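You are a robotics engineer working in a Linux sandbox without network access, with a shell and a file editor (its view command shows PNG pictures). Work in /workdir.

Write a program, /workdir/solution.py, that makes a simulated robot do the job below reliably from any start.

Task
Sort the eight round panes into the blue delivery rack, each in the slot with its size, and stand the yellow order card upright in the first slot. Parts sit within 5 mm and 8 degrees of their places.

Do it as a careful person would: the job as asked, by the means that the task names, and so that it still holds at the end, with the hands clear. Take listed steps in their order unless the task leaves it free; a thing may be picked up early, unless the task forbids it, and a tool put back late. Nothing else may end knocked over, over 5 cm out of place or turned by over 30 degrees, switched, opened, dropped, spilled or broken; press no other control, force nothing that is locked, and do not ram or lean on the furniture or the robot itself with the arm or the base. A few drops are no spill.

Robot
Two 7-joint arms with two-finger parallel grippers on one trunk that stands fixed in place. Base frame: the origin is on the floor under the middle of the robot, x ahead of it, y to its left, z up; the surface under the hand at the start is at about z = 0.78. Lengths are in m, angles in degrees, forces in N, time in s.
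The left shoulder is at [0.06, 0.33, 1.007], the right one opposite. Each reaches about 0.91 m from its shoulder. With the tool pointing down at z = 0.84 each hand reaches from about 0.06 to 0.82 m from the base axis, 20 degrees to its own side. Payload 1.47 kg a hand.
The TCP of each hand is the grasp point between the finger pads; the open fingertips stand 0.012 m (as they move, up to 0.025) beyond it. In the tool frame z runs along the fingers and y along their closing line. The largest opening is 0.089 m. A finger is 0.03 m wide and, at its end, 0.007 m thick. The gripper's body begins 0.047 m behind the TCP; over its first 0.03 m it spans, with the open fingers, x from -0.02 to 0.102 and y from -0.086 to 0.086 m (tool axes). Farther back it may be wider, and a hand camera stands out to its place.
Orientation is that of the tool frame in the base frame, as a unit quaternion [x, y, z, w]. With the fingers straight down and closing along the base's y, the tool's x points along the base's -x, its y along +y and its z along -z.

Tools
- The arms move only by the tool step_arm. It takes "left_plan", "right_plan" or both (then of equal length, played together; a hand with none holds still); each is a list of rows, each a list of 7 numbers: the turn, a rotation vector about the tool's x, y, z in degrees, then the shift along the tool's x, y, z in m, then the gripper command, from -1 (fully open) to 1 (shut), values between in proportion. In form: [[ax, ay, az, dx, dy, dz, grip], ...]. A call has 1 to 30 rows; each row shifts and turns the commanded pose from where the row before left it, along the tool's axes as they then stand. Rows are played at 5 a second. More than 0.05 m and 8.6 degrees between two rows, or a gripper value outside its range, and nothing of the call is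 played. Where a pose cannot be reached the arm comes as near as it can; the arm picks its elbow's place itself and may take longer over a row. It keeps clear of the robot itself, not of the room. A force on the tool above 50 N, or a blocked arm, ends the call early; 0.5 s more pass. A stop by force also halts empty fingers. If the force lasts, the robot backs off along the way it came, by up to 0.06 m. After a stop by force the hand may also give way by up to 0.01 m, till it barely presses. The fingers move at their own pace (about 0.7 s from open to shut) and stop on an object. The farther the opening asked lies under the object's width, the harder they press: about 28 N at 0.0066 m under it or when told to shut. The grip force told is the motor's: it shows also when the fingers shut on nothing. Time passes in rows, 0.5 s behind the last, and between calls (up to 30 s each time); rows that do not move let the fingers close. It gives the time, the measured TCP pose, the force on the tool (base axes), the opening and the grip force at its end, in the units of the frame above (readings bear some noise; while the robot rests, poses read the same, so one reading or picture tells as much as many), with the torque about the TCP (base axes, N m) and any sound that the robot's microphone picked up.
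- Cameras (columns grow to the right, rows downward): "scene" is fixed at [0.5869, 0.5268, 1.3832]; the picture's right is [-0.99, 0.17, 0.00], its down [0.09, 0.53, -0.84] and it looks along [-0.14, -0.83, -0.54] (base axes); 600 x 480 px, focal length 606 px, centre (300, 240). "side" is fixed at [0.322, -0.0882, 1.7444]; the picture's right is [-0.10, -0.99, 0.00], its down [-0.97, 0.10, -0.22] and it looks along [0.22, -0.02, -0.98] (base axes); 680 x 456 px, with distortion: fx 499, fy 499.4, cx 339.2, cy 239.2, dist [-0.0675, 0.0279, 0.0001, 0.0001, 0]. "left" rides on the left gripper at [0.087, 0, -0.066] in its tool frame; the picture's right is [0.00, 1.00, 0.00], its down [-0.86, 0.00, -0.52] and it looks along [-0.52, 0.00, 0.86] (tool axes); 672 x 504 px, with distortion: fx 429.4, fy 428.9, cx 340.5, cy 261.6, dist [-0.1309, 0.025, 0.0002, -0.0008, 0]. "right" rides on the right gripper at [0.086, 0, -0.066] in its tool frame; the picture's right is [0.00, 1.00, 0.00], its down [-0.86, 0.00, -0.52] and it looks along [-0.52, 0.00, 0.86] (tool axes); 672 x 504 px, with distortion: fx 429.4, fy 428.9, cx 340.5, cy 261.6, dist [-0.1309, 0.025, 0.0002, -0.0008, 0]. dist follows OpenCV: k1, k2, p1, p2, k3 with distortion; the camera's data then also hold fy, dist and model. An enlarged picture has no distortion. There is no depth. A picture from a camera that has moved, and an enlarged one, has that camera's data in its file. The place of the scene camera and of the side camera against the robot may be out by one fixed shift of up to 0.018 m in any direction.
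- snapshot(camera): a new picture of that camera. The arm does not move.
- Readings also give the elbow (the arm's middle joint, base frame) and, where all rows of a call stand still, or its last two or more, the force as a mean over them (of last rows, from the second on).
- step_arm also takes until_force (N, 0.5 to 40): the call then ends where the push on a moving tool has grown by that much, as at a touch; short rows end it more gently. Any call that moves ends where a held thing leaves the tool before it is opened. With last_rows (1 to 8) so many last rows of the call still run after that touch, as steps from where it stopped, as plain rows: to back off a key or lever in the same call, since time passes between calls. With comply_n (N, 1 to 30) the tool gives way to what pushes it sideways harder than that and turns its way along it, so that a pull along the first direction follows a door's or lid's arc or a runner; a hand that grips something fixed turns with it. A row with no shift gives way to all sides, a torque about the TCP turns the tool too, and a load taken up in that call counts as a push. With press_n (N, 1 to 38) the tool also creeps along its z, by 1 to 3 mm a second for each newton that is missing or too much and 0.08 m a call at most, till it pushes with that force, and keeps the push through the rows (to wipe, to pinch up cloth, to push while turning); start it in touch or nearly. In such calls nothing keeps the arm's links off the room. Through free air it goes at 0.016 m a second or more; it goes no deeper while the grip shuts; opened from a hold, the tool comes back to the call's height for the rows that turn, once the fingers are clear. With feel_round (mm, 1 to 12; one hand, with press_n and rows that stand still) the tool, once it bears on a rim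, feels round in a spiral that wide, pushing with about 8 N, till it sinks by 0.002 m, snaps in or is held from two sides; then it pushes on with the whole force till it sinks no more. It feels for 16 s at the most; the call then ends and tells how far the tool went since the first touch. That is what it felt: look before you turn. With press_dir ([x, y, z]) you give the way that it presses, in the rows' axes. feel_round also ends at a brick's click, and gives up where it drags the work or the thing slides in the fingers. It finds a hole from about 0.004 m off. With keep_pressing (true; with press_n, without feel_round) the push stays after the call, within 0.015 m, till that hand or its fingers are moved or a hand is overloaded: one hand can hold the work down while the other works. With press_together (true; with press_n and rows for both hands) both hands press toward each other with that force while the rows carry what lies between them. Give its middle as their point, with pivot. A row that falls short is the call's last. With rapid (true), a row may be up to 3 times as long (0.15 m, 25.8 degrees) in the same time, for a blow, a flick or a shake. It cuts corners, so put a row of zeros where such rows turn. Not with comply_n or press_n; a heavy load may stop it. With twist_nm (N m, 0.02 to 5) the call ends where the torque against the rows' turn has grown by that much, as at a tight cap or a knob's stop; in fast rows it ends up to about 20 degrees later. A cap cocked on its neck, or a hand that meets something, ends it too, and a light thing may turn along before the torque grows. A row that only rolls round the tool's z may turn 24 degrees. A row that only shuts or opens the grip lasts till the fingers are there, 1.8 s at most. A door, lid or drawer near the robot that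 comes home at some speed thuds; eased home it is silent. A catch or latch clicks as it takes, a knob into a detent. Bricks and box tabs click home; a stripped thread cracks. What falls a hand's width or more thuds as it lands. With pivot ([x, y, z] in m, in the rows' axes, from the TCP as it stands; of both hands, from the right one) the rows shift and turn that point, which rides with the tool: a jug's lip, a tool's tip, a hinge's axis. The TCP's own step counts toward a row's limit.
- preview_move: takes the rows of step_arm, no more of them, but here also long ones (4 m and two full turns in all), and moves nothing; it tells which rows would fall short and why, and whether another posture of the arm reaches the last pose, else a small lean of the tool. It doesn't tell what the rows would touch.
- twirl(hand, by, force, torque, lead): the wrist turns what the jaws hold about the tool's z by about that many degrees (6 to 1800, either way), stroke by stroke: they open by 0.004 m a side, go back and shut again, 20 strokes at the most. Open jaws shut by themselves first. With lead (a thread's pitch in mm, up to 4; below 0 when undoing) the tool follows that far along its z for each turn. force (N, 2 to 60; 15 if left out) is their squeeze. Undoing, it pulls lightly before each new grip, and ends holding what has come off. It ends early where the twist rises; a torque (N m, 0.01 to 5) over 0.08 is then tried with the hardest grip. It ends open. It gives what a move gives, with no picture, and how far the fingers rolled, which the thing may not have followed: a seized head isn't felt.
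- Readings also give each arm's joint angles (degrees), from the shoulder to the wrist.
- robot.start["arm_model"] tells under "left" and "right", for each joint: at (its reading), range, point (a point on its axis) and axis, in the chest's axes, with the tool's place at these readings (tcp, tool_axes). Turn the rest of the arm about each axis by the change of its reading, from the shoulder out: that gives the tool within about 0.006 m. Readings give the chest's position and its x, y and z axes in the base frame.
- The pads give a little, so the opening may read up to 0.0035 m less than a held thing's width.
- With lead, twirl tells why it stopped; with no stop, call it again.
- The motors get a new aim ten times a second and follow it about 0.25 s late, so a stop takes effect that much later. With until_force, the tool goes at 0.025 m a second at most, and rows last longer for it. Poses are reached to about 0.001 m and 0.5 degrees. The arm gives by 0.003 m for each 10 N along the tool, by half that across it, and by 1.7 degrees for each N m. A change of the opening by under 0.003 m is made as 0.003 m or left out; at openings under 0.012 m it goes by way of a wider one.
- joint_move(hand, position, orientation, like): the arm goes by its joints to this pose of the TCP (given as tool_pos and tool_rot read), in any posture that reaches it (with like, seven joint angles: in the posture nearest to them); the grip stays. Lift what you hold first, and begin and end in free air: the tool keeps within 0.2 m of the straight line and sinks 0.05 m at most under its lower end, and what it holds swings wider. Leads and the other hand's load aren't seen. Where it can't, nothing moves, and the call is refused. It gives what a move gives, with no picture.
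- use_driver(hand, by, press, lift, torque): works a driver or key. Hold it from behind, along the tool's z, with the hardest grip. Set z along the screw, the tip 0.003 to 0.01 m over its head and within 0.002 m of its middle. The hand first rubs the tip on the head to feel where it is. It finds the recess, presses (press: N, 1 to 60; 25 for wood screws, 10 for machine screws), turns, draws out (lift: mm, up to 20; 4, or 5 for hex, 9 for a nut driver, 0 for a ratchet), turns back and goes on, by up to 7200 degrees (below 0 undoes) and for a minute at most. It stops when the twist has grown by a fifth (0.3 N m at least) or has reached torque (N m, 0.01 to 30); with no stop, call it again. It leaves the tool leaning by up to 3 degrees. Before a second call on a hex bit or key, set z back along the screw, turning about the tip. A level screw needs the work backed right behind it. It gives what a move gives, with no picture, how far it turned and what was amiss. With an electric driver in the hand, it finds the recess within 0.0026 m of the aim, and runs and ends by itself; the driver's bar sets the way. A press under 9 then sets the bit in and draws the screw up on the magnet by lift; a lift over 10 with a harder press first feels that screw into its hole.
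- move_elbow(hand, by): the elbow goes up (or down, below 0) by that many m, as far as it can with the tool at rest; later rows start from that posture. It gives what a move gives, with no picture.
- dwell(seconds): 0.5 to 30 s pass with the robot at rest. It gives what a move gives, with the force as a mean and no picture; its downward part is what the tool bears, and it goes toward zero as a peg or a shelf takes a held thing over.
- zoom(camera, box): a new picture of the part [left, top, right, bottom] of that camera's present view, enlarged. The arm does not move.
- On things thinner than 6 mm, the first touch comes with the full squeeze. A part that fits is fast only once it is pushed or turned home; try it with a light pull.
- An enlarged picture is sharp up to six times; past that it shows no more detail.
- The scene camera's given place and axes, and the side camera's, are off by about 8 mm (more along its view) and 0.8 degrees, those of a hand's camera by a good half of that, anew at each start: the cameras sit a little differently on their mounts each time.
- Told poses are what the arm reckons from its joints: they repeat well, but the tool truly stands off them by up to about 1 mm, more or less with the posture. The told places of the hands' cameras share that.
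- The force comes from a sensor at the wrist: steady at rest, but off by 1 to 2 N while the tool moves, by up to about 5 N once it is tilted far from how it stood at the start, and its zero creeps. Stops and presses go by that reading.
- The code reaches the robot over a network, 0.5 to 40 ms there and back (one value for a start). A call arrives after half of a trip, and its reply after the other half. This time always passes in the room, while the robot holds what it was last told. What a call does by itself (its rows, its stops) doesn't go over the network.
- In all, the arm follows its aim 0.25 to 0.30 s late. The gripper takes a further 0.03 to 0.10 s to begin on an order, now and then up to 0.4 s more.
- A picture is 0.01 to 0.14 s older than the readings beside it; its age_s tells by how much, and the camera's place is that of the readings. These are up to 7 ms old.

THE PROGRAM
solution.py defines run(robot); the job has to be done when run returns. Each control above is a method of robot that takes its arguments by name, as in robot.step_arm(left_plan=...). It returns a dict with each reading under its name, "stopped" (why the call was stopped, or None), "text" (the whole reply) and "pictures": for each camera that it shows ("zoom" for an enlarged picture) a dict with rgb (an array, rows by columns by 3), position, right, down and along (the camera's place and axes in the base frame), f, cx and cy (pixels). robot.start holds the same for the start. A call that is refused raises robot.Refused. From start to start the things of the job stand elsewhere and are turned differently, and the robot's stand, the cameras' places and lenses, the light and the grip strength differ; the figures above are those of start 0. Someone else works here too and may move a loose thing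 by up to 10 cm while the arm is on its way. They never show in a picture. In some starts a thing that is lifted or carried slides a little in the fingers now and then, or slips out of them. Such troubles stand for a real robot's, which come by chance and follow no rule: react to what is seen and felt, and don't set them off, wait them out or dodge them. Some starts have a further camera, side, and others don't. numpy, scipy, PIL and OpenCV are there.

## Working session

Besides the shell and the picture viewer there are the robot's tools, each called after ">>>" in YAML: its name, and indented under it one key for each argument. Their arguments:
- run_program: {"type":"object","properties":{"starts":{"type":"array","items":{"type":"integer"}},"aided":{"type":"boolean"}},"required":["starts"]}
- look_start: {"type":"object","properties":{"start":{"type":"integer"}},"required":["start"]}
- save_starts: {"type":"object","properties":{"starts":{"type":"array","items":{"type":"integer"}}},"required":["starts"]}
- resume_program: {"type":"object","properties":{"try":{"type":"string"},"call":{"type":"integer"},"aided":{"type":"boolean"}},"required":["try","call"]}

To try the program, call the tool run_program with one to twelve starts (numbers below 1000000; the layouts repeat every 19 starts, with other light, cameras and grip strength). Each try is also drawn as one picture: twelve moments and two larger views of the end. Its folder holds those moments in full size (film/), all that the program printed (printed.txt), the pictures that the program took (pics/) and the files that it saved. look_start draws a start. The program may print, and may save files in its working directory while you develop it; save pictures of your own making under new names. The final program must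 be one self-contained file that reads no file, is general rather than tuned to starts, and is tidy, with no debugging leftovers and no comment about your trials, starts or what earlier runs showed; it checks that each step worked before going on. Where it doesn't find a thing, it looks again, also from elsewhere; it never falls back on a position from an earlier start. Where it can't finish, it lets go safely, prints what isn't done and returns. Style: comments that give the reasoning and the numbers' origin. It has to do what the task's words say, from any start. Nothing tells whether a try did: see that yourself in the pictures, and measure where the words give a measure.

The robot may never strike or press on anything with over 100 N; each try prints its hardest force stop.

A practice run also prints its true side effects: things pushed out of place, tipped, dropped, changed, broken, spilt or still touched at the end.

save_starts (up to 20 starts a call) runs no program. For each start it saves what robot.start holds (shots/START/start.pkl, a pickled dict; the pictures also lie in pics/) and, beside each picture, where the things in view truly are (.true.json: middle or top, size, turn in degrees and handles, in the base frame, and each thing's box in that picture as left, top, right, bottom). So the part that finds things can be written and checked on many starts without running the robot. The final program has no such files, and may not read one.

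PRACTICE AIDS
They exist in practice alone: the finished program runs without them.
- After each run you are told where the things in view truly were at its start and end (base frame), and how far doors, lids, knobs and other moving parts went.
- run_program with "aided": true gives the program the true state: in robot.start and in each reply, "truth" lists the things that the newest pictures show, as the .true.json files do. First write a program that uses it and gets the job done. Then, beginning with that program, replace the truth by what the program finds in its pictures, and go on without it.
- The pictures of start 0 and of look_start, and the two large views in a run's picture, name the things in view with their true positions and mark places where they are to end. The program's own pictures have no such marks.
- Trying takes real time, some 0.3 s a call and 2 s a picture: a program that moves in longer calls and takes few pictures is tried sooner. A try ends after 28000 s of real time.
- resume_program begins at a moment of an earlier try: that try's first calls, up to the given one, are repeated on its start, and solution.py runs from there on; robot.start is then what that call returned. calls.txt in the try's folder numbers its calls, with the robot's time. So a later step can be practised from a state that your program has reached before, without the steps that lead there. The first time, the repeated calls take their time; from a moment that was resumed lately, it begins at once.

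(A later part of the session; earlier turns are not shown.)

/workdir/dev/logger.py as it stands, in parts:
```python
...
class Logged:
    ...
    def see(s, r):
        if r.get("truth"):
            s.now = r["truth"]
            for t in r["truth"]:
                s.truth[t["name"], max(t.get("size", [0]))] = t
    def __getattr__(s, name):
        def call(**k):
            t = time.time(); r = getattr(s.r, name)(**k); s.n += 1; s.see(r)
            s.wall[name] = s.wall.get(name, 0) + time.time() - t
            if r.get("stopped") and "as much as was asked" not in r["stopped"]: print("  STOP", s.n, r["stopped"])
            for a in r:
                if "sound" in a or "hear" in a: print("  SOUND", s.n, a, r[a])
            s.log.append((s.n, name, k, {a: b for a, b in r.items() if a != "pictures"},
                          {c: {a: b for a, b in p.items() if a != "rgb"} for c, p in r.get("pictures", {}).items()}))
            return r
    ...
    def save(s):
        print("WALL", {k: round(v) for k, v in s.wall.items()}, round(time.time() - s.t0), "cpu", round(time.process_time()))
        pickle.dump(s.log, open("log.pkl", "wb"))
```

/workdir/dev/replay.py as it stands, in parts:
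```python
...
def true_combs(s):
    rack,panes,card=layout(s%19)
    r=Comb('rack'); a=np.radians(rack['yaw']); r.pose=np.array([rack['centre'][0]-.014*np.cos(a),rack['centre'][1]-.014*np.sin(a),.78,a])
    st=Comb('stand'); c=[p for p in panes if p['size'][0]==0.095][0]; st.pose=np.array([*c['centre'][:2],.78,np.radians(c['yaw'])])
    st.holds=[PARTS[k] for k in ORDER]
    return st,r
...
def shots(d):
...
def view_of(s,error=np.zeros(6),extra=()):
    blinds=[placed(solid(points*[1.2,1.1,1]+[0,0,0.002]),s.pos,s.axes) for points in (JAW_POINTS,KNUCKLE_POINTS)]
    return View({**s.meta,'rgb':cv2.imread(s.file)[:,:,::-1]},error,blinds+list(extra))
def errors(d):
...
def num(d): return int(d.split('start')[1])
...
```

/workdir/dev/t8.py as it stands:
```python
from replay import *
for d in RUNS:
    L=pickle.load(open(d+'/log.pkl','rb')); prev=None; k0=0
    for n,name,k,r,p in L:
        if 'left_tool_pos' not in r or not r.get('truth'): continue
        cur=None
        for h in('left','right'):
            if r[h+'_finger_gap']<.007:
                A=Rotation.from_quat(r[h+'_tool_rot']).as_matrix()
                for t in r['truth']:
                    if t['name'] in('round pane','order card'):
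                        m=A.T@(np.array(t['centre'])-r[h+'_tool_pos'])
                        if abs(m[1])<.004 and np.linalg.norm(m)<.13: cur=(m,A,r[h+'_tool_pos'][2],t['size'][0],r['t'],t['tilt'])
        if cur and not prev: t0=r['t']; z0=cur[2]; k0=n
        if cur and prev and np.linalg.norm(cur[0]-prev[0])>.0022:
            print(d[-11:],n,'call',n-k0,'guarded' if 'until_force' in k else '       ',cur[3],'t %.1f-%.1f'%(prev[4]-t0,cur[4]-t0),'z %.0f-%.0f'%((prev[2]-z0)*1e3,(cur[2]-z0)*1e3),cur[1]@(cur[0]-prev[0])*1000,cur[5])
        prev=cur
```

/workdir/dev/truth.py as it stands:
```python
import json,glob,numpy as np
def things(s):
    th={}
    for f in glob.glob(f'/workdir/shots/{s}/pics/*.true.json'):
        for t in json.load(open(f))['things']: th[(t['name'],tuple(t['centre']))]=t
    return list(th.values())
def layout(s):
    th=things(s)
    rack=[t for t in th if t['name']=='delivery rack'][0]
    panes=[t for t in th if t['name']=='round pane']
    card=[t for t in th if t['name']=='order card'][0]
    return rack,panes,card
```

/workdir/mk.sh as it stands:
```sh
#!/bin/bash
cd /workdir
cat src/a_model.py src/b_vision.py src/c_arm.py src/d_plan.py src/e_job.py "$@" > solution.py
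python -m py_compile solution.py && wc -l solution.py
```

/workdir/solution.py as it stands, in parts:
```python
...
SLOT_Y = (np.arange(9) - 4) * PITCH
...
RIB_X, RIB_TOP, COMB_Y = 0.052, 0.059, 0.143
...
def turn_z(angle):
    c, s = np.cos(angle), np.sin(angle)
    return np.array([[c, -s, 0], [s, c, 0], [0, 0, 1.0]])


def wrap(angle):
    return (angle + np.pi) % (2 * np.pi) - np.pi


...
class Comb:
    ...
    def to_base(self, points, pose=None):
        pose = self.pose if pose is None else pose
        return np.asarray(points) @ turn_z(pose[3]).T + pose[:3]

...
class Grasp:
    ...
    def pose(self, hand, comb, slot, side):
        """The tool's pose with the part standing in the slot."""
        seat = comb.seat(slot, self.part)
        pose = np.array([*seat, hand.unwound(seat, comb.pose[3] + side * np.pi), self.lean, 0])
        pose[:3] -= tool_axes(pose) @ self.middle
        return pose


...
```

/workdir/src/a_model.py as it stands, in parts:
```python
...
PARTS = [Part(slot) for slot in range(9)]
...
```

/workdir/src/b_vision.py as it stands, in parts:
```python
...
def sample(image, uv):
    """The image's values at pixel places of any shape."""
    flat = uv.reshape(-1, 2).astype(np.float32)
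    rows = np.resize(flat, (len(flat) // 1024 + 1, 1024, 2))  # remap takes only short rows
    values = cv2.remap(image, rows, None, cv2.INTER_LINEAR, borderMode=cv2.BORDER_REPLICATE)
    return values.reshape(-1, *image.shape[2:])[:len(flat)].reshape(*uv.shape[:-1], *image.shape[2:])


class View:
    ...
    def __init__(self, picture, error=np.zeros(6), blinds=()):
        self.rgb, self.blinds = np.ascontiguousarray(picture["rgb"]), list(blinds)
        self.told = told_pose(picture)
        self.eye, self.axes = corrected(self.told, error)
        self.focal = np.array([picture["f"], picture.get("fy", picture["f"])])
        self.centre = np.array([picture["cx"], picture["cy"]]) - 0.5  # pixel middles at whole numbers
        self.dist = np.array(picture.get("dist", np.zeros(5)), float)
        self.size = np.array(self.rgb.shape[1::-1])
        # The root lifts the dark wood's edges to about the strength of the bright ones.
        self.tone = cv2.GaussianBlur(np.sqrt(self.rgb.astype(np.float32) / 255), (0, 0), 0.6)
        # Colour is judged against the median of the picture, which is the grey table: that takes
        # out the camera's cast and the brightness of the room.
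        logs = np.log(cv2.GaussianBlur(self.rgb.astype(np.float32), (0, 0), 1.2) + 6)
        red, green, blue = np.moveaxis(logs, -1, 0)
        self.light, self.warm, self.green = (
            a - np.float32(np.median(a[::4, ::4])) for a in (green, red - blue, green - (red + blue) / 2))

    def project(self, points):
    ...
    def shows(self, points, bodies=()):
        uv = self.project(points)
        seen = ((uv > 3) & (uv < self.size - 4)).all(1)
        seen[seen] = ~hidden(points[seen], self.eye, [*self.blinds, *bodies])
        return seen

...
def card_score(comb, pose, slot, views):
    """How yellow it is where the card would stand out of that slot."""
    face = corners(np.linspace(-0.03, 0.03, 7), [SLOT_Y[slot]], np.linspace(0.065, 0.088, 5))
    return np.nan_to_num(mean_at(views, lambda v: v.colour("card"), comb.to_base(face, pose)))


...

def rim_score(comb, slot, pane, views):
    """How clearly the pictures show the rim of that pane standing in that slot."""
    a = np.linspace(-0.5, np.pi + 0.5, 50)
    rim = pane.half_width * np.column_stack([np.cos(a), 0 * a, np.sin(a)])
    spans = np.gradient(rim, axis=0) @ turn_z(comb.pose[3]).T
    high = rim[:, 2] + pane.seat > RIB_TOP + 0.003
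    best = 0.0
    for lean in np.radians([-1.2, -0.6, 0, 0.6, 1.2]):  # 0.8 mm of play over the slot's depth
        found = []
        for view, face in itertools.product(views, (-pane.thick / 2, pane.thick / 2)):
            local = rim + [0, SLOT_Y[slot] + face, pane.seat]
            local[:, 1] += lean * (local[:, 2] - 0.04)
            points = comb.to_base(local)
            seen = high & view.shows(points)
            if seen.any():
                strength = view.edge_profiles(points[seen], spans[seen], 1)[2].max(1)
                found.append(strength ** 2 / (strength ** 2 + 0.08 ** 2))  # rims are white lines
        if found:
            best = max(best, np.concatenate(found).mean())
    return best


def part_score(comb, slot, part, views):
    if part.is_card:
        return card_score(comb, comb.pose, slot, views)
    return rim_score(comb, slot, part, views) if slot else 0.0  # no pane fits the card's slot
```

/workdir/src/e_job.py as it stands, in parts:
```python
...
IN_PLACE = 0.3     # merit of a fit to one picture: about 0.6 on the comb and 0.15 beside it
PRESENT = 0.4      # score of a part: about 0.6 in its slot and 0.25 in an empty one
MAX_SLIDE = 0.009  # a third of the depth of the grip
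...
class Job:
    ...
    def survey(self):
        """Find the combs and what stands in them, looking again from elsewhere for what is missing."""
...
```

```bash
cd /workdir; python - <<'E'
def sub(f,a,b,n=1):
    s=open(f).read(); assert s.count(a)>=1,(f,a); open(f,'w').write(s.replace(a,b,n))
B,E='src/b_vision.py','src/e_job.py'
s=open(B).read(); i=s.index('def rim_score'); j=s.index('def part_score')
s=s[:i]+'''def rim_score(comb, slot, pane, views):
    """How clearly that pane stands in that slot: by how much more of its rim shows as white lines
    than of rims half a size larger and smaller. Scaled to be about 1 for a pane that is there."""
    angles = np.linspace(-0.5, np.pi + 0.5, 40)
    angles = angles[pane.seat + pane.half_width * np.sin(angles) > RIB_TOP + 0.003]
    leans = np.radians([-1.2, -0.6, 0, 0.6, 1.2])  # 0.8 mm of play over the slot's depth
    # The lines are the bevels, 0.3 mm inside the two edges.
    lean, radius, face, angle = np.meshgrid(leans, pane.half_width - 0.0003 + np.array([0, -0.005, 0.005]),
                                            (-0.0022, 0.0022), angles, indexing="ij")
    z = pane.seat + radius * np.sin(angle)
    points = comb.to_base(np.stack([radius * np.cos(angle), SLOT_Y[slot] + face + lean * (z - 0.04), z], -1))
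    seen = np.array([view.shows(points.reshape(-1, 3)).reshape(z.shape) for view in views])
    white = np.array([sample(view.lines, view.project(points)) for view in views])
    shares = (white * seen).sum((0, 3, 4)) / np.maximum(seen.sum((0, 3, 4)), 50)
    own, *others = shares[shares[:, 0].argmax()]
    return 5 * (own - np.mean(others))


'''+s[j:]
open(B,'w').write(s)
sub(B,'''        # Colour is judged''','''        # Thin white lines, from 0 to 1 and widened by a pixel; the table's grain gives about 0.02.
        round_5, round_3 = (cv2.getStructuringElement(cv2.MORPH_ELLIPSE, (n, n)) for n in (5, 3))
        ridge = cv2.dilate(cv2.morphologyEx(self.tone.min(2), cv2.MORPH_TOPHAT, round_5), round_3)
        self.lines = ridge ** 2 / (ridge ** 2 + 0.05 ** 2)
        # Colour is judged''')
sub(E,"PRESENT = 0.4      # score of a part: about 0.6 in its slot and 0.25 in an empty one","PRESENT = 0.3      # score of a part: 0.5 or more where it stands, 0.2 at most elsewhere")
E
cat > dev/aided.py <<'E'

class Watched(Job):
    "the unaided job, with its beliefs compared to the truth"
    def true_pose(s, comb):
        t = [t for k, t in s.robot.truth.items() if k[0] == ("delivery rack" if comb.is_rack else "pane stand")]
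        if not t: return comb.pose
        t = t[0]; a = np.radians(t["yaw"]); d = 0.014 * comb.is_rack
        return np.array([t["centre"][0] - d * np.cos(a), t["centre"][1] - d * np.sin(a), t["foot_top_z"][0], a])
    def off(s, comb):
        t = s.true_pose(comb); d = comb.pose - t; d[:3] = turn_z(t[3]).T @ d[:3] * 1000; d[3] = np.degrees(wrap(d[3]))
        return d[[0, 1, 3]]
    def read_slots(s, views):
        SCORES.clear(); r = super().read_slots(views)
        own = [SCORES.pop((c, k, p)) for c in s.combs for k, p in enumerate(c.holds) if p]
        print("SURVEY", s.robot.n, *[s.off(c) for c in s.combs], np.array(MERITS[-8:]), *["".join(str(p.slot) if p else "-" for p in c.holds) for c in s.combs],
              "own %.2f other %.2f" % (min(own), max(SCORES.values())))
        return r
    def check(s, hand, comb, leniency):
        try:
            super().check(hand, comb, leniency)
        finally:
            if MERITS[-1] < 0.4 * leniency or abs(s.off(comb)[1]) > 1.5: print("   check", s.robot.n, comb.name, round(MERITS[-1], 2), s.off(comb))
    def insert(s, hand, way, seated, slide=0.0):
        n = s.robot.n; part = hand.held.part
        super().insert(hand, way, seated, slide)
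        h = (hand.pose[2] - seated[2]) * 1000
        if s.robot.n - n > 2 or abs(h) > 9: print("   insert", n, part.name, "calls", s.robot.n - n, "height %.1f" % h)
    def deliver(s, part):
        super().deliver(part)
        if EXTRA and part.slot in EXTRA: s.survey()
SCORES, MERITS, EXTRA = {}, [], (4,)
_part_score, _try_pose, _run, _init = part_score, try_pose, run, Job.__init__
def part_score(c, k, p, views):
    SCORES[c, k, p] = _part_score(c, k, p, views); return SCORES[c, k, p]
def try_pose(*a):
    r = _try_pose(*a); MERITS.append(r[1]); return r
def init(s, robot): _init(s, robot); s.robot = robot
Job.__init__ = init; Job = Watched
def run(robot):
    robot = Logged(robot)
    try:
        _run(robot)
    except Exception:
        print(traceback.format_exc()[-600:])
    robot.save()
E
python - <<'E'
f='/workdir/dev/logger.py'; s=open(f).read()
s=s.replace('''            t = time.time(); r = getattr(s.r, name)(**k); s.n += 1; s.see(r)
''','''            t = time.time()
            try: r = getattr(s.r, name)(**k)
            except s.Refused as e:
                print("  REFUSED", s.n, name, str(e)[:150]); raise
            s.n += 1; s.see(r)
''')
open(f,'w').write(s)
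E
./mk.sh dev/logger.py dev/aided.py; python -m pyflakes solution.py 2>/dev/null | head
```

```text
1142 solution.py
```

>>> run_program:
  starts: [14,18,3,6,7,11,13,15]
  aided: true

```text
start 14: the program ran to its end; ended at 516 s after 294 calls; force stops 0; side effects: none; picture: runs/009_start14/film.png
truly, at the start (base frame, m): delivery rack middle [0.63, -0.055, 0.809], turned 39.0 degrees; round pane middle [0.527, 0.201, 0.854], turned -81.0 degrees; round pane middle [0.557, 0.206, 0.837], turned -81.0 degrees; round pane middle [0.588, 0.211, 0.866], turned -81.0 degrees; round pane middle [0.619, 0.216, 0.849], turned -81.0 degrees; round pane middle [0.649, 0.221, 0.878], turned -81.0 degrees; round pane middle [0.68, 0.226, 0.843], turned -81.0 degrees; round pane middle [0.71, 0.23, 0.872], turned -81.0 degrees; round pane middle [0.741, 0.235, 0.86], turned -81.0 degrees; order card middle [0.496, 0.197, 0.842], turned -81.0 degrees; pane stand middle [0.619, 0.216, 0.809], turned -81.0 degrees
truly, at the end (base frame, m): delivery rack middle [0.63, -0.055, 0.809], turned 39.0 degrees; round pane middle [0.619, -0.064, 0.854], turned 39.0 degrees; round pane middle [0.678, -0.137, 0.837], turned -141.0 degrees; round pane middle [0.58, -0.016, 0.866], turned 39.0 degrees; round pane middle [0.639, -0.089, 0.849], turned 39.0 degrees; round pane middle [0.542, 0.032, 0.878], turned 39.0 degrees; round pane middle [0.658, -0.113, 0.843], turned -141.0 degrees; round pane middle [0.561, 0.008, 0.872], turned 39.0 degrees; round pane middle [0.6, -0.04, 0.86], turned 39.0 degrees; order card middle [0.697, -0.161, 0.842], turned 39.0 degrees
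SURVEY 29 [ 0.94 -0.62  0.1 ] [-0.54 -0.69 -0.11] [ 0.34  0.38  0.04  0.38 -0.02  0.4   0.07  0.4 ] 041638275 --------- own 0.54 other 0.21
   check 43 rack 0.63 [ 0.02 -1.81 -0.13]
   check 63 rack 0.63 [-0.53 -1.64 -0.16]
   check 82 rack 0.62 [-0.27 -1.74 -0.09]
   check 125 rack 0.53 [-1.08 -1.55 -0.15]
SURVEY 158 [ 1.07 -0.37  0.02] [-0.52 -0.67 -0.2 ] [0.25 0.41 0.05 0.4  0.04 0.47 0.05 0.47] 0-1-3-2-- ----45678 own 0.70 other 0.15
   check 227 stand 0.35 [ 0.77 -0.17  0.19]
   insert 262 the order card calls 4 height -0.2
SURVEY 293 [1.05 0.21 0.06] [-0.58 -0.28 -0.14] [0.3  0.46 0.14 0.46 0.11 0.53 0.27 0.53] --------- 012345678 own 0.74 other 0.12
The eight panes and the order card stand in their slots.
WALL {'step_arm': 485, 'joint_move': 153, 'snapshot': 104} 796 cpu 38

start 18: the program ran to its end; ended at 558 s after 315 calls; force stops 0; side effects: none; picture: runs/009_start18/film.png
truly, at the start (base frame, m): delivery rack middle [0.513, -0.245, 0.809], turned 134.0 degrees; round pane middle [0.439, 0.079, 0.854], turned -108.0 degrees; round pane middle [0.468, 0.07, 0.837], turned -108.0 degrees; round pane middle [0.498, 0.06, 0.866], turned -108.0 degrees; round pane middle [0.527, 0.05, 0.849], turned -108.0 degrees; round pane middle [0.557, 0.041, 0.878], turned -108.0 degrees; round pane middle [0.586, 0.031, 0.843], turned -108.0 degrees; round pane middle [0.615, 0.021, 0.872], turned -108.0 degrees; round pane middle [0.645, 0.012, 0.86], turned -108.0 degrees; order card middle [0.409, 0.089, 0.842], turned -108.0 degrees; pane stand middle [0.527, 0.05, 0.809], turned -108.0 degrees
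truly, at the end (base frame, m): delivery rack middle [0.513, -0.245, 0.809], turned 134.0 degrees; round pane middle [0.522, -0.255, 0.854], turned 134.0 degrees; round pane middle [0.59, -0.19, 0.837], turned 134.0 degrees; round pane middle [0.477, -0.298, 0.866], turned 134.0 degrees; round pane middle [0.545, -0.234, 0.849], turned 134.0 degrees; round pane middle [0.433, -0.341, 0.878], turned 134.0 degrees; round pane middle [0.567, -0.212, 0.843], turned 134.0 degrees; round pane middle [0.455, -0.319, 0.872], turned 134.0 degrees; round pane middle [0.5, -0.277, 0.86], turned 134.0 degrees; order card middle [0.611, -0.169, 0.842], turned 134.0 degrees
SURVEY 29 [ 0.54  1.63 -0.19] [-2.25  1.16 -0.26] [0.27 0.41 0.14 0.41 0.12 0.46 0.02 0.45] 041638275 --------- own 0.63 other 0.12
   check 31 stand 0.68 [ 1.2   2.13 -0.17]
   check 34 stand 0.72 [ 1.14  1.65 -0.19]
   check 52 stand 0.57 [ 1.55  1.91 -0.03]
   check 54 stand 0.66 [ 0.53  1.8  -0.35]
  STOP 59 stopped in row 13 (right hand): the held thing left the tool; the commanded pose is now the measured one
Looking again: the 135 mm pane slipped out of the fingers.
SURVEY 86 [-0.01  2.26 -0.26] [-2.01  0.85 -0.27] [0.32 0.43 0.16 0.42 0.33 0.47 0.   0.47] 04163-275 --------8 own 0.60 other 0.40
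   check 89 stand 0.55 [ 1.41  1.62 -0.16]
   check 91 stand 0.66 [ 0.56  1.54 -0.34]
   check 108 stand 0.71 [ 1.44  2.04 -0.24]
   check 110 stand 0.48 [ 1.34  2.07 -0.19]
   insert 123 the 125 mm pane calls 4 height 0.9
   check 130 stand 0.44 [ 0.16  1.81 -0.23]
   check 150 stand 0.58 [ 1.06  2.34 -0.2 ]
   check 152 stand 0.44 [ 0.55  1.9  -0.43]
SURVEY 194 [ 0.2   1.7  -0.17] [-1.47  0.8  -0.34] [ 0.15  0.47  0.15  0.47  0.28  0.41 -0.05  0.41] 0-1-3-2-- ----45678 own 0.84 other 0.16
   check 198 stand 0.65 [ 1.    1.83 -0.21]
   check 220 stand 0.62 [ 0.52  2.   -0.18]
   check 242 stand 0.48 [ 1.58  2.19 -0.57]
   check 244 stand 0.31 [ 0.46  1.65 -0.36]
   check 264 stand 0.47 [ 0.82  2.61 -0.26]
   check 266 stand 0.36 [ 0.12  2.93 -0.27]
   insert 279 the order card calls 8 height -0.5
SURVEY 314 [ 0.8   1.63 -0.25] [-2.44  0.96 -0.05] [ 0.18  0.5   0.15  0.5   0.27  0.4  -0.04  0.4 ] --------- 012345678 own 0.30 other 0.17
The eight panes and the order card stand in their slots.
WALL {'step_arm': 481, 'joint_move': 189, 'snapshot': 111} 845 cpu 45

start 3: the program ran to its end; ended at 521 s after 294 calls; force stops 0; side effects: none; picture: runs/009_start3/film.png
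truly, at the start (base frame, m): delivery rack middle [0.574, -0.169, 0.809], turned -10.0 degrees; round pane middle [0.435, 0.134, 0.854], turned -91.0 degrees; round pane middle [0.466, 0.133, 0.837], turned -91.0 degrees; round pane middle [0.497, 0.132, 0.866], turned -91.0 degrees; round pane middle [0.528, 0.132, 0.849], turned -91.0 degrees; round pane middle [0.559, 0.131, 0.878], turned -91.0 degrees; round pane middle [0.59, 0.131, 0.843], turned -91.0 degrees; round pane middle [0.621, 0.13, 0.872], turned -91.0 degrees; round pane middle [0.652, 0.129, 0.86], turned -91.0 degrees; order card middle [0.404, 0.134, 0.842], turned -91.0 degrees; pane stand middle [0.528, 0.132, 0.809], turned -91.0 degrees; leaflet middle [0.833, -0.048, 0.913], turned -94.0 degrees
truly, at the end (base frame, m): delivery rack middle [0.574, -0.169, 0.809], turned -10.0 degrees; round pane middle [0.56, -0.167, 0.854], turned -11.0 degrees; round pane middle [0.543, -0.259, 0.837], turned -10.0 degrees; round pane middle [0.571, -0.106, 0.866], turned -10.0 degrees; round pane middle [0.555, -0.197, 0.849], turned -10.0 degrees; round pane middle [0.582, -0.045, 0.877], turned -10.0 degrees; round pane middle [0.549, -0.228, 0.843], turned -10.0 degrees; round pane middle [0.577, -0.075, 0.872], turned -10.0 degrees; round pane middle [0.566, -0.136, 0.86], turned -10.0 degrees; order card middle [0.537, -0.289, 0.842], turned -10.0 degrees
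SURVEY 29 [-0.74  0.41 -0.  ] [ 0.82  0.57 -0.04] [0.31 0.38 0.15 0.37 0.07 0.44 0.14 0.45] 041638275 --------- own 0.57 other 0.13
   check 70 stand 0.54 [-1.15  1.58 -0.04]
   check 112 stand 0.72 [-1.23  1.68 -0.07]
SURVEY 155 [-0.68  0.73 -0.04] [ 0.95  1.02 -0.16] [0.24 0.45 0.2  0.45 0.11 0.45 0.09 0.43] 0-1-3-2-- ----45678 own 0.78 other 0.18
  REFUSED 200 joint_move it found no way there; nothing moved
   check 203 stand 0.67 [-1.57  1.64  0.01]
   check 224 stand 0.71 [-1.58  1.83 -0.  ]
SURVEY 267 [-0.39  0.77  0.06] [ 0.74  0.38 -0.05] [0.17 0.41 0.11 0.42 0.11 0.46 0.26 0.46] --------- -12345678 own 0.79 other 0.17
SURVEY 292 [-0.58  0.52 -0.03] [ 0.3   0.86 -0.18] [0.22 0.43 0.16 0.44 0.15 0.41 0.02 0.42] --------- 012345678 own 0.48 other 0.18
The eight panes and the order card stand in their slots.
WALL {'step_arm': 442, 'joint_move': 205, 'snapshot': 111} 822 cpu 45

start 6: the program ran to its end; ended at 467 s after 267 calls; force stops 0; side effects: none; picture: runs/009_start6/film.png
truly, at the start (base frame, m): delivery rack middle [0.492, -0.182, 0.809], turned -126.0 degrees; round pane middle [0.444, 0.085, 0.854], turned -76.0 degrees; round pane middle [0.474, 0.092, 0.837], turned -76.0 degrees; round pane middle [0.504, 0.1, 0.866], turned -76.0 degrees; round pane middle [0.534, 0.107, 0.849], turned -76.0 degrees; round pane middle [0.564, 0.114, 0.878], turned -76.0 degrees; round pane middle [0.594, 0.122, 0.843], turned -76.0 degrees; round pane middle [0.625, 0.129, 0.872], turned -76.0 degrees; round pane middle [0.655, 0.136, 0.86], turned -76.0 degrees; order card middle [0.414, 0.078, 0.842], turned -76.0 degrees; pane stand middle [0.534, 0.107, 0.809], turned -76.0 degrees
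truly, at the end (base frame, m): delivery rack middle [0.492, -0.182, 0.809], turned -126.0 degrees; round pane middle [0.501, -0.171, 0.854], turned -126.0 degrees; round pane middle [0.425, -0.116, 0.837], turned -127.0 degrees; round pane middle [0.551, -0.208, 0.866], turned -126.0 degrees; round pane middle [0.475, -0.153, 0.849], turned -126.0 degrees; round pane middle [0.6, -0.245, 0.877], turned -126.0 degrees; round pane middle [0.451, -0.135, 0.843], turned -127.0 degrees; round pane middle [0.575, -0.226, 0.872], turned -126.0 degrees; round pane middle [0.525, -0.19, 0.86], turned -127.0 degrees; order card middle [0.399, -0.097, 0.842], turned -126.0 degrees
SURVEY 29 [ 0.43  0.39 -0.43] [ 0.56  1.18 -0.28] [0.3  0.39 0.12 0.38 0.13 0.55 0.07 0.56] 041638275 --------- own 0.83 other 0.20
SURVEY 156 [ 0.5   0.44 -0.45] [ 0.53  0.93 -0.34] [0.22 0.42 0.15 0.42 0.28 0.57 0.07 0.57] 0-1-3-2-- ----45678 own 0.94 other 0.18
SURVEY 266 [ 0.53  0.53 -0.38] [ 0.55  1.11 -0.26] [0.23 0.42 0.1  0.42 0.27 0.59 0.1  0.59] --------- 012345678 own 0.73 other 0.19
The eight panes and the order card stand in their slots.
WALL {'step_arm': 412, 'joint_move': 152, 'snapshot': 97} 719 cpu 39

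start 7: the program ran to its end; ended at 548 s after 315 calls; force stops 0; side effects: none; picture: runs/009_start7/film.png
truly, at the start (base frame, m): delivery rack middle [0.565, -0.275, 0.809], turned 96.0 degrees; round pane middle [0.488, -0.083, 0.854], turned -68.0 degrees; round pane middle [0.517, -0.071, 0.837], turned -68.0 degrees; round pane middle [0.546, -0.06, 0.866], turned -68.0 degrees; round pane middle [0.574, -0.048, 0.849], turned -68.0 degrees; round pane middle [0.603, -0.036, 0.878], turned -68.0 degrees; round pane middle [0.632, -0.024, 0.843], turned -68.0 degrees; round pane middle [0.66, -0.013, 0.872], turned -68.0 degrees; round pane middle [0.689, -0.001, 0.86], turned -68.0 degrees; order card middle [0.46, -0.095, 0.842], turned -68.0 degrees; pane stand middle [0.574, -0.048, 0.809], turned -68.0 degrees
truly, at the end (base frame, m): delivery rack middle [0.565, -0.275, 0.809], turned 96.0 degrees; round pane middle [0.567, -0.289, 0.854], turned 96.0 degrees; round pane middle [0.66, -0.279, 0.837], turned 96.0 degrees; round pane middle [0.505, -0.296, 0.866], turned 96.0 degrees; round pane middle [0.598, -0.286, 0.849], turned 96.0 degrees; round pane middle [0.444, -0.302, 0.878], turned 96.0 degrees; round pane middle [0.629, -0.282, 0.843], turned 96.0 degrees; round pane middle [0.474, -0.299, 0.872], turned -84.0 degrees; round pane middle [0.536, -0.292, 0.86], turned -84.0 degrees; order card middle [0.69, -0.276, 0.842], turned 96.0 degrees
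SURVEY 28 [ 0.84 -0.17  0.4 ] [-1.24 -0.32  0.22] [ 0.28  0.41  0.03  0.41 -0.01  0.37  0.08  0.36] 041638275 --------- own 0.66 other 0.12
  STOP 99 stopped in row 13 (left hand): the held thing left the tool; the commanded pose is now the measured one
Looking again: the 115 mm pane slipped out of the fingers.
SURVEY 127 [ 0.82 -0.3   0.42] [-1.22 -0.22  0.18] [0.33 0.49 0.05 0.49 0.07 0.37 0.09 0.36] 041-3-2-5 ------678 own 0.56 other 0.42
SURVEY 196 [ 0.56 -0.29  0.43] [-1.1  -0.41  0.26] [0.19 0.51 0.08 0.52 0.06 0.37 0.08 0.35] 0-1-3-2-- ----45678 own 0.57 other 0.53
The order card slid 14 mm in the fingers: taking a new grip.
   insert 272 the order card calls 2 height 11.2
SURVEY 314 [ 0.71 -0.36  0.42] [-1.28 -0.14  0.29] [0.24 0.54 0.14 0.54 0.06 0.34 0.11 0.33] --------- 012345678 own 0.56 other 0.39
The eight panes and the order card stand in their slots.
WALL {'step_arm': 469, 'joint_move': 200, 'snapshot': 118} 847 cpu 44

start 11: the program ran to its end; ended at 511 s after 302 calls; force stops 0; side effects: none; picture: runs/009_start11/film.png
truly, at the start (base frame, m): delivery rack middle [0.489, -0.059, 0.809], turned -84.0 degrees; round pane middle [0.365, 0.179, 0.854], turned -100.0 degrees; round pane middle [0.396, 0.174, 0.837], turned -100.0 degrees; round pane middle [0.426, 0.169, 0.866], turned -100.0 degrees; round pane middle [0.457, 0.164, 0.849], turned -100.0 degrees; round pane middle [0.487, 0.158, 0.878], turned -100.0 degrees; round pane middle [0.518, 0.153, 0.843], turned -100.0 degrees; round pane middle [0.549, 0.148, 0.872], turned -100.0 degrees; round pane middle [0.579, 0.143, 0.86], turned -100.0 degrees; order card middle [0.335, 0.184, 0.842], turned -100.0 degrees; pane stand middle [0.457, 0.164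, 0.809], turned -100.0 degrees; curled sandpaper middle [0.671, -0.282, 0.801], its own corners [[0.708, -0.307, 0.83], [0.633, -0.26, 0.83], [0.642, -0.244, 0.81], [0.717, -0.29, 0.809]], 36% lying open
truly, at the end (base frame, m): delivery rack middle [0.489, -0.059, 0.809], turned -84.0 degrees; round pane middle [0.488, -0.045, 0.854], turned -83.0 degrees; round pane middle [0.396, -0.055, 0.837], turned -84.0 degrees; round pane middle [0.55, -0.038, 0.866], turned -84.0 degrees; round pane middle [0.458, -0.048, 0.849], turned -84.0 degrees; round pane middle [0.612, -0.031, 0.878], turned -84.0 degrees; round pane middle [0.426, -0.052, 0.843], turned -84.0 degrees; round pane middle [0.58, -0.035, 0.872], turned -84.0 degrees; round pane middle [0.519, -0.041, 0.86], turned -84.0 degrees; order card middle [0.365, -0.058, 0.842], turned -84.0 degrees
SURVEY 29 [0.4  0.1  0.47] [0.2  0.82 0.27] [0.11 0.4  0.2  0.4  0.1  0.48 0.13 0.48] 041638275 --------- own 0.66 other 0.10
SURVEY 152 [0.54 0.27 0.39] [0.37 0.8  0.23] [0.11 0.48 0.25 0.48 0.26 0.48 0.16 0.48] 0-1-3-2-- ----45678 own 0.72 other 0.15
   insert 212 the 75 mm pane calls 2 height 20.0
  STOP 226 stopped in row 8 (left hand): the held thing left the tool; the commanded pose is now the measured one
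Looking again: the order card slipped out of the fingers.
SURVEY 254 [0.4  0.69 0.4 ] [0.31 0.78 0.21] [0.16 0.47 0.29 0.46 0.25 0.48 0.17 0.49] 0-------- -12345678 own 0.73 other 0.13
SURVEY 301 [0.66 0.71 0.43] [0.43 0.81 0.23] [0.16 0.44 0.25 0.44 0.25 0.46 0.27 0.47] --------- 012345678 own 0.69 other 0.11
The eight panes and the order card stand in their slots.
WALL {'step_arm': 433, 'joint_move': 199, 'snapshot': 115} 817 cpu 49

start 13: the program ran to its end; ended at 463 s after 263 calls; force stops 0; side effects: none; picture: runs/009_start13/film.png
truly, at the start (base frame, m): delivery rack middle [0.571, -0.038, 0.809], turned -2.0 degrees; round pane middle [0.516, 0.256, 0.854], turned -102.0 degrees; round pane middle [0.546, 0.25, 0.837], turned -102.0 degrees; round pane middle [0.577, 0.244, 0.866], turned -102.0 degrees; round pane middle [0.607, 0.237, 0.849], turned -102.0 degrees; round pane middle [0.637, 0.231, 0.878], turned -102.0 degrees; round pane middle [0.668, 0.225, 0.843], turned -102.0 degrees; round pane middle [0.698, 0.219, 0.872], turned -102.0 degrees; round pane middle [0.728, 0.213, 0.86], turned -102.0 degrees; order card middle [0.485, 0.262, 0.842], turned -102.0 degrees; pane stand middle [0.607, 0.237, 0.809], turned -102.0 degrees
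truly, at the end (base frame, m): delivery rack middle [0.571, -0.038, 0.809], turned -2.0 degrees; round pane middle [0.557, -0.038, 0.854], turned -3.0 degrees; round pane middle [0.553, -0.131, 0.837], turned -2.0 degrees; round pane middle [0.56, 0.024, 0.866], turned -3.0 degrees; round pane middle [0.556, -0.069, 0.849], turned -2.0 degrees; round pane middle [0.563, 0.086, 0.878], turned -3.0 degrees; round pane middle [0.555, -0.1, 0.843], turned -2.0 degrees; round pane middle [0.561, 0.055, 0.872], turned -2.0 degrees; round pane middle [0.559, -0.007, 0.86], turned -2.0 degrees; order card middle [0.553, -0.162, 0.842], turned -3.0 degrees
SURVEY 28 [-1.63 -0.75  0.45] [ 0.3   0.41 -0.31] [0.31 0.39 0.18 0.4  0.18 0.64 0.16 0.64] 041638275 --------- own 0.56 other 0.19
   insert 44 the 145 mm pane calls 2 height 12.5
SURVEY 151 [-1.28 -0.21  0.29] [ 0.53  0.43 -0.37] [0.22 0.45 0.23 0.44 0.19 0.69 0.1  0.69] 0-1-3-2-- ----45678 own 0.69 other 0.14
SURVEY 262 [-0.12 -0.27  0.26] [ 0.56  0.38 -0.33] [0.18 0.44 0.18 0.44 0.16 0.66 0.17 0.67] --------- 012345678 own 0.24 other 0.16
The eight panes and the order card stand in their slots.
WALL {'step_arm': 448, 'joint_move': 156, 'snapshot': 101} 762 cpu 37

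start 15: the program ran to its end; ended at 483 s after 263 calls; force stops 0; side effects: none; picture: runs/009_start15/film.png
truly, at the start (base frame, m): delivery rack middle [0.432, -0.177, 0.809], turned 33.0 degrees; round pane middle [0.344, 0.167, 0.854], turned -104.0 degrees; round pane middle [0.374, 0.159, 0.837], turned -104.0 degrees; round pane middle [0.404, 0.152, 0.866], turned -104.0 degrees; round pane middle [0.434, 0.144, 0.849], turned -104.0 degrees; round pane middle [0.464, 0.137, 0.878], turned -104.0 degrees; round pane middle [0.494, 0.129, 0.843], turned -104.0 degrees; round pane middle [0.524, 0.121, 0.872], turned -104.0 degrees; round pane middle [0.555, 0.114, 0.86], turned -104.0 degrees; order card middle [0.314, 0.175, 0.842], turned -104.0 degrees; pane stand middle [0.434, 0.144, 0.809], turned -104.0 degrees; leaflet middle [0.726, -0.074, 0.913], turned -92.0 degrees
truly, at the end (base frame, m): delivery rack middle [0.432, -0.177, 0.809], turned 33.0 degrees; round pane middle [0.421, -0.185, 0.854], turned 33.0 degrees; round pane middle [0.471, -0.263, 0.837], turned 33.0 degrees; round pane middle [0.387, -0.133, 0.866], turned 33.0 degrees; round pane middle [0.438, -0.211, 0.849], turned 32.0 degrees; round pane middle [0.353, -0.081, 0.878], turned 33.0 degrees; round pane middle [0.455, -0.237, 0.843], turned 33.0 degrees; round pane middle [0.37, -0.106, 0.872], turned 33.0 degrees; round pane middle [0.404, -0.159, 0.86], turned 33.0 degrees; order card middle [0.489, -0.289, 0.842], turned 33.0 degrees
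SURVEY 28 [ 0.36 -0.49 -0.13] [-0.8   0.36 -0.28] [ 0.09  0.41  0.16  0.41 -0.08  0.34  0.01  0.34] 041638275 --------- own 0.57 other 0.17
SURVEY 151 [ 0.12 -0.67 -0.11] [-0.68  0.17 -0.24] [0.1  0.48 0.22 0.49 0.16 0.45 0.15 0.44] 0-1-3-2-- ----45678 own 0.71 other 0.24
SURVEY 262 [ 0.32 -0.81 -0.14] [-1.07  0.27 -0.29] [0.1  0.48 0.26 0.48 0.12 0.41 0.24 0.42] --------- 012345678 own 0.35 other 0.24
The eight panes and the order card stand in their slots.
WALL {'step_arm': 467, 'joint_move': 155, 'snapshot': 99} 771 cpu 36
```

```bash
cd /workdir/dev; sed -i 's#^RUNS=.*#RUNS=[d for d in sorted(glob.glob(os.environ.get("RUNS","/workdir/runs/00[78]_start*")))]#' replay.py; RUNS='/workdir/runs/009*' python t8.py | awk '{print}' | grep -E "start11|start13|call  ?[0-3] " ; cat > t24.py <<'E'
from replay import *
ims=[]
for d,n1 in (('/workdir/runs/009_start3',267),('/workdir/runs/009_start13',262),('/workdir/runs/009_start7',196)):
    S=[s for s in shots(d) if s.n<=n1][-12:]; e=errors(d); st,r=true_combs(num(d)); V=[view_of(s,e[s.hand]) for s in S]
    print(d,np.array([card_score(r,r.pose,0,[v]) for v in V]))
    sc=np.array([[[part_score(c,k,p,V) for p in PARTS] for k in range(9)] for c in (st,r)])
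    if n1==196: print(sc); continue
    for s,v in zip(S,V):
        c=v.project(r.to_base([0,SLOT_Y[0],.07])).clip(-100,[770,600]).astype(int); im=np.pad(cv2.imread(s.file),((300,300),(300,300),(0,0)))
        ims.append(cv2.resize(im[c[1]+300-75:c[1]+300+75,c[0]+300-75:c[0]+300+75],None,fx=2,fy=2,interpolation=cv2.INTER_CUBIC))
cv2.imwrite('/workdir/v/a.png',np.vstack([np.hstack(ims[k*6:k*6+6]) for k in range(4)]))
E
python t24.py
```

```text
009_start11 63 call 7 guarded 0.135 t 6.6-13.1 z 175-58 [-1.25 -0.44 -6.49] 90
009_start11 205 call 2 guarded 0.075 t 0.0-3.2 z 0-64 [ -0.64   0.05 -15.2 ] 90
009_start11 208 call 5         0.075 t 5.0-7.8 z 179-180 [-0.6   0.54 -4.7 ] 90
009_start11 226 call 2 guarded 0.072 t 0.0-1.9 z 0-35 [ -1.01   0.25 -35.5 ] 0
009_start13 40 call 5         0.145 t 4.7-8.5 z 175-175 [ -1.31  -0.42 -11.5 ] 90
009_start13 78 call 4         0.125 t 2.9-4.7 z 61-176 [-1.01 -0.51 -6.4 ] 90
009_start13 118 call 5         0.105 t 5.0-8.8 z 179-179 [-1.85 -0.32 -2.6 ] 90
009_start13 228 call 4         0.072 t 2.8-4.5 z 50-166 [ 0.3  1.3 -3.7] 1
009_start15 203 call 2 guarded 0.075 t 0.0-3.2 z 0-66 [ 0.36 -0.75 -6.5 ] 90
009_start18 59 call 2 guarded 0.135 t 0.0-2.8 z 0-58 [ -1.11  -0.   -58.48] 90
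/009_start7 99 call 2 guarded 0.115 t 0.0-3.5 z 0-62 [  0.24   0.86 -62.2 ] 90
/009_start7 271 call 2 guarded 0.072 t 0.0-2.6 z 0-50 [ -0.   -0.2 -10.9] 0
/workdir/runs/009_start3 [0.01 0.   0.01 0.1  0.   0.08 0.   0.   0.04 0.   0.   0.  ]
/workdir/runs/009_start13 [0.   0.   0.   0.   0.   0.   0.   0.   0.76 0.   0.69 0.48]
/workdir/runs/009_start7 [0. 0. 0. 0. 0. 0. 0. 0. 0. 0. 0. 0.]
[[[ 0.98  0.    0.    0.    0.    0.    0.    0.    0.  ]
  [ 0.    0.03 -0.03  0.01  0.03  0.04  0.01 -0.03  0.03]
  [ 0.    0.93 -0.21 -0.05 -0.04 -0.   -0.01 -0.02 -0.01]
  [ 0.    0.02 -0.01 -0.01  0.    0.02  0.01 -0.03  0.04]
  [ 0.    0.03 -0.12  1.04 -0.31 -0.01 -0.04 -0.01  0.02]
  [ 0.    0.04  0.01  0.   -0.02  0.    0.02  0.    0.01]
  [ 0.   -0.21  1.05 -0.14 -0.05  0.   -0.    0.    0.01]
  [ 0.    0.01 -0.01 -0.02  0.    0.    0.01  0.    0.01]
  [ 0.    0.   -0.03  0.02 -0.01  0.02  0.03 -0.02 -0.02]]

 [[ 0.    0.    0.    0.    0.    0.    0.    0.    0.  ]
  [ 0.    0.01  0.   -0.02 -0.08  0.12 -0.02  0.11  0.02]
  [ 0.   -0.03  0.01 -0.   -0.07  0.1  -0.05  0.07 -0.05]
  [ 0.   -0.05 -0.02 -0.03 -0.07  0.04 -0.08  0.08 -0.01]
  [ 0.    0.01 -0.1   0.22  0.56 -0.01 -0.12  0.09  0.07]
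  [ 0.   -0.06  0.08 -0.01  0.22  0.99  0.08 -0.04  0.09]
  [ 0.   -0.07  0.04  0.05  0.02  0.38  1.09 -0.15 -0.08]
  [ 0.    0.01 -0.02 -0.09  0.17 -0.04  0.47  0.63 -0.06]
  [ 0.   -0.04 -0.04 -0.02 -0.05  0.02  0.01  0.46  0.46]]]
```

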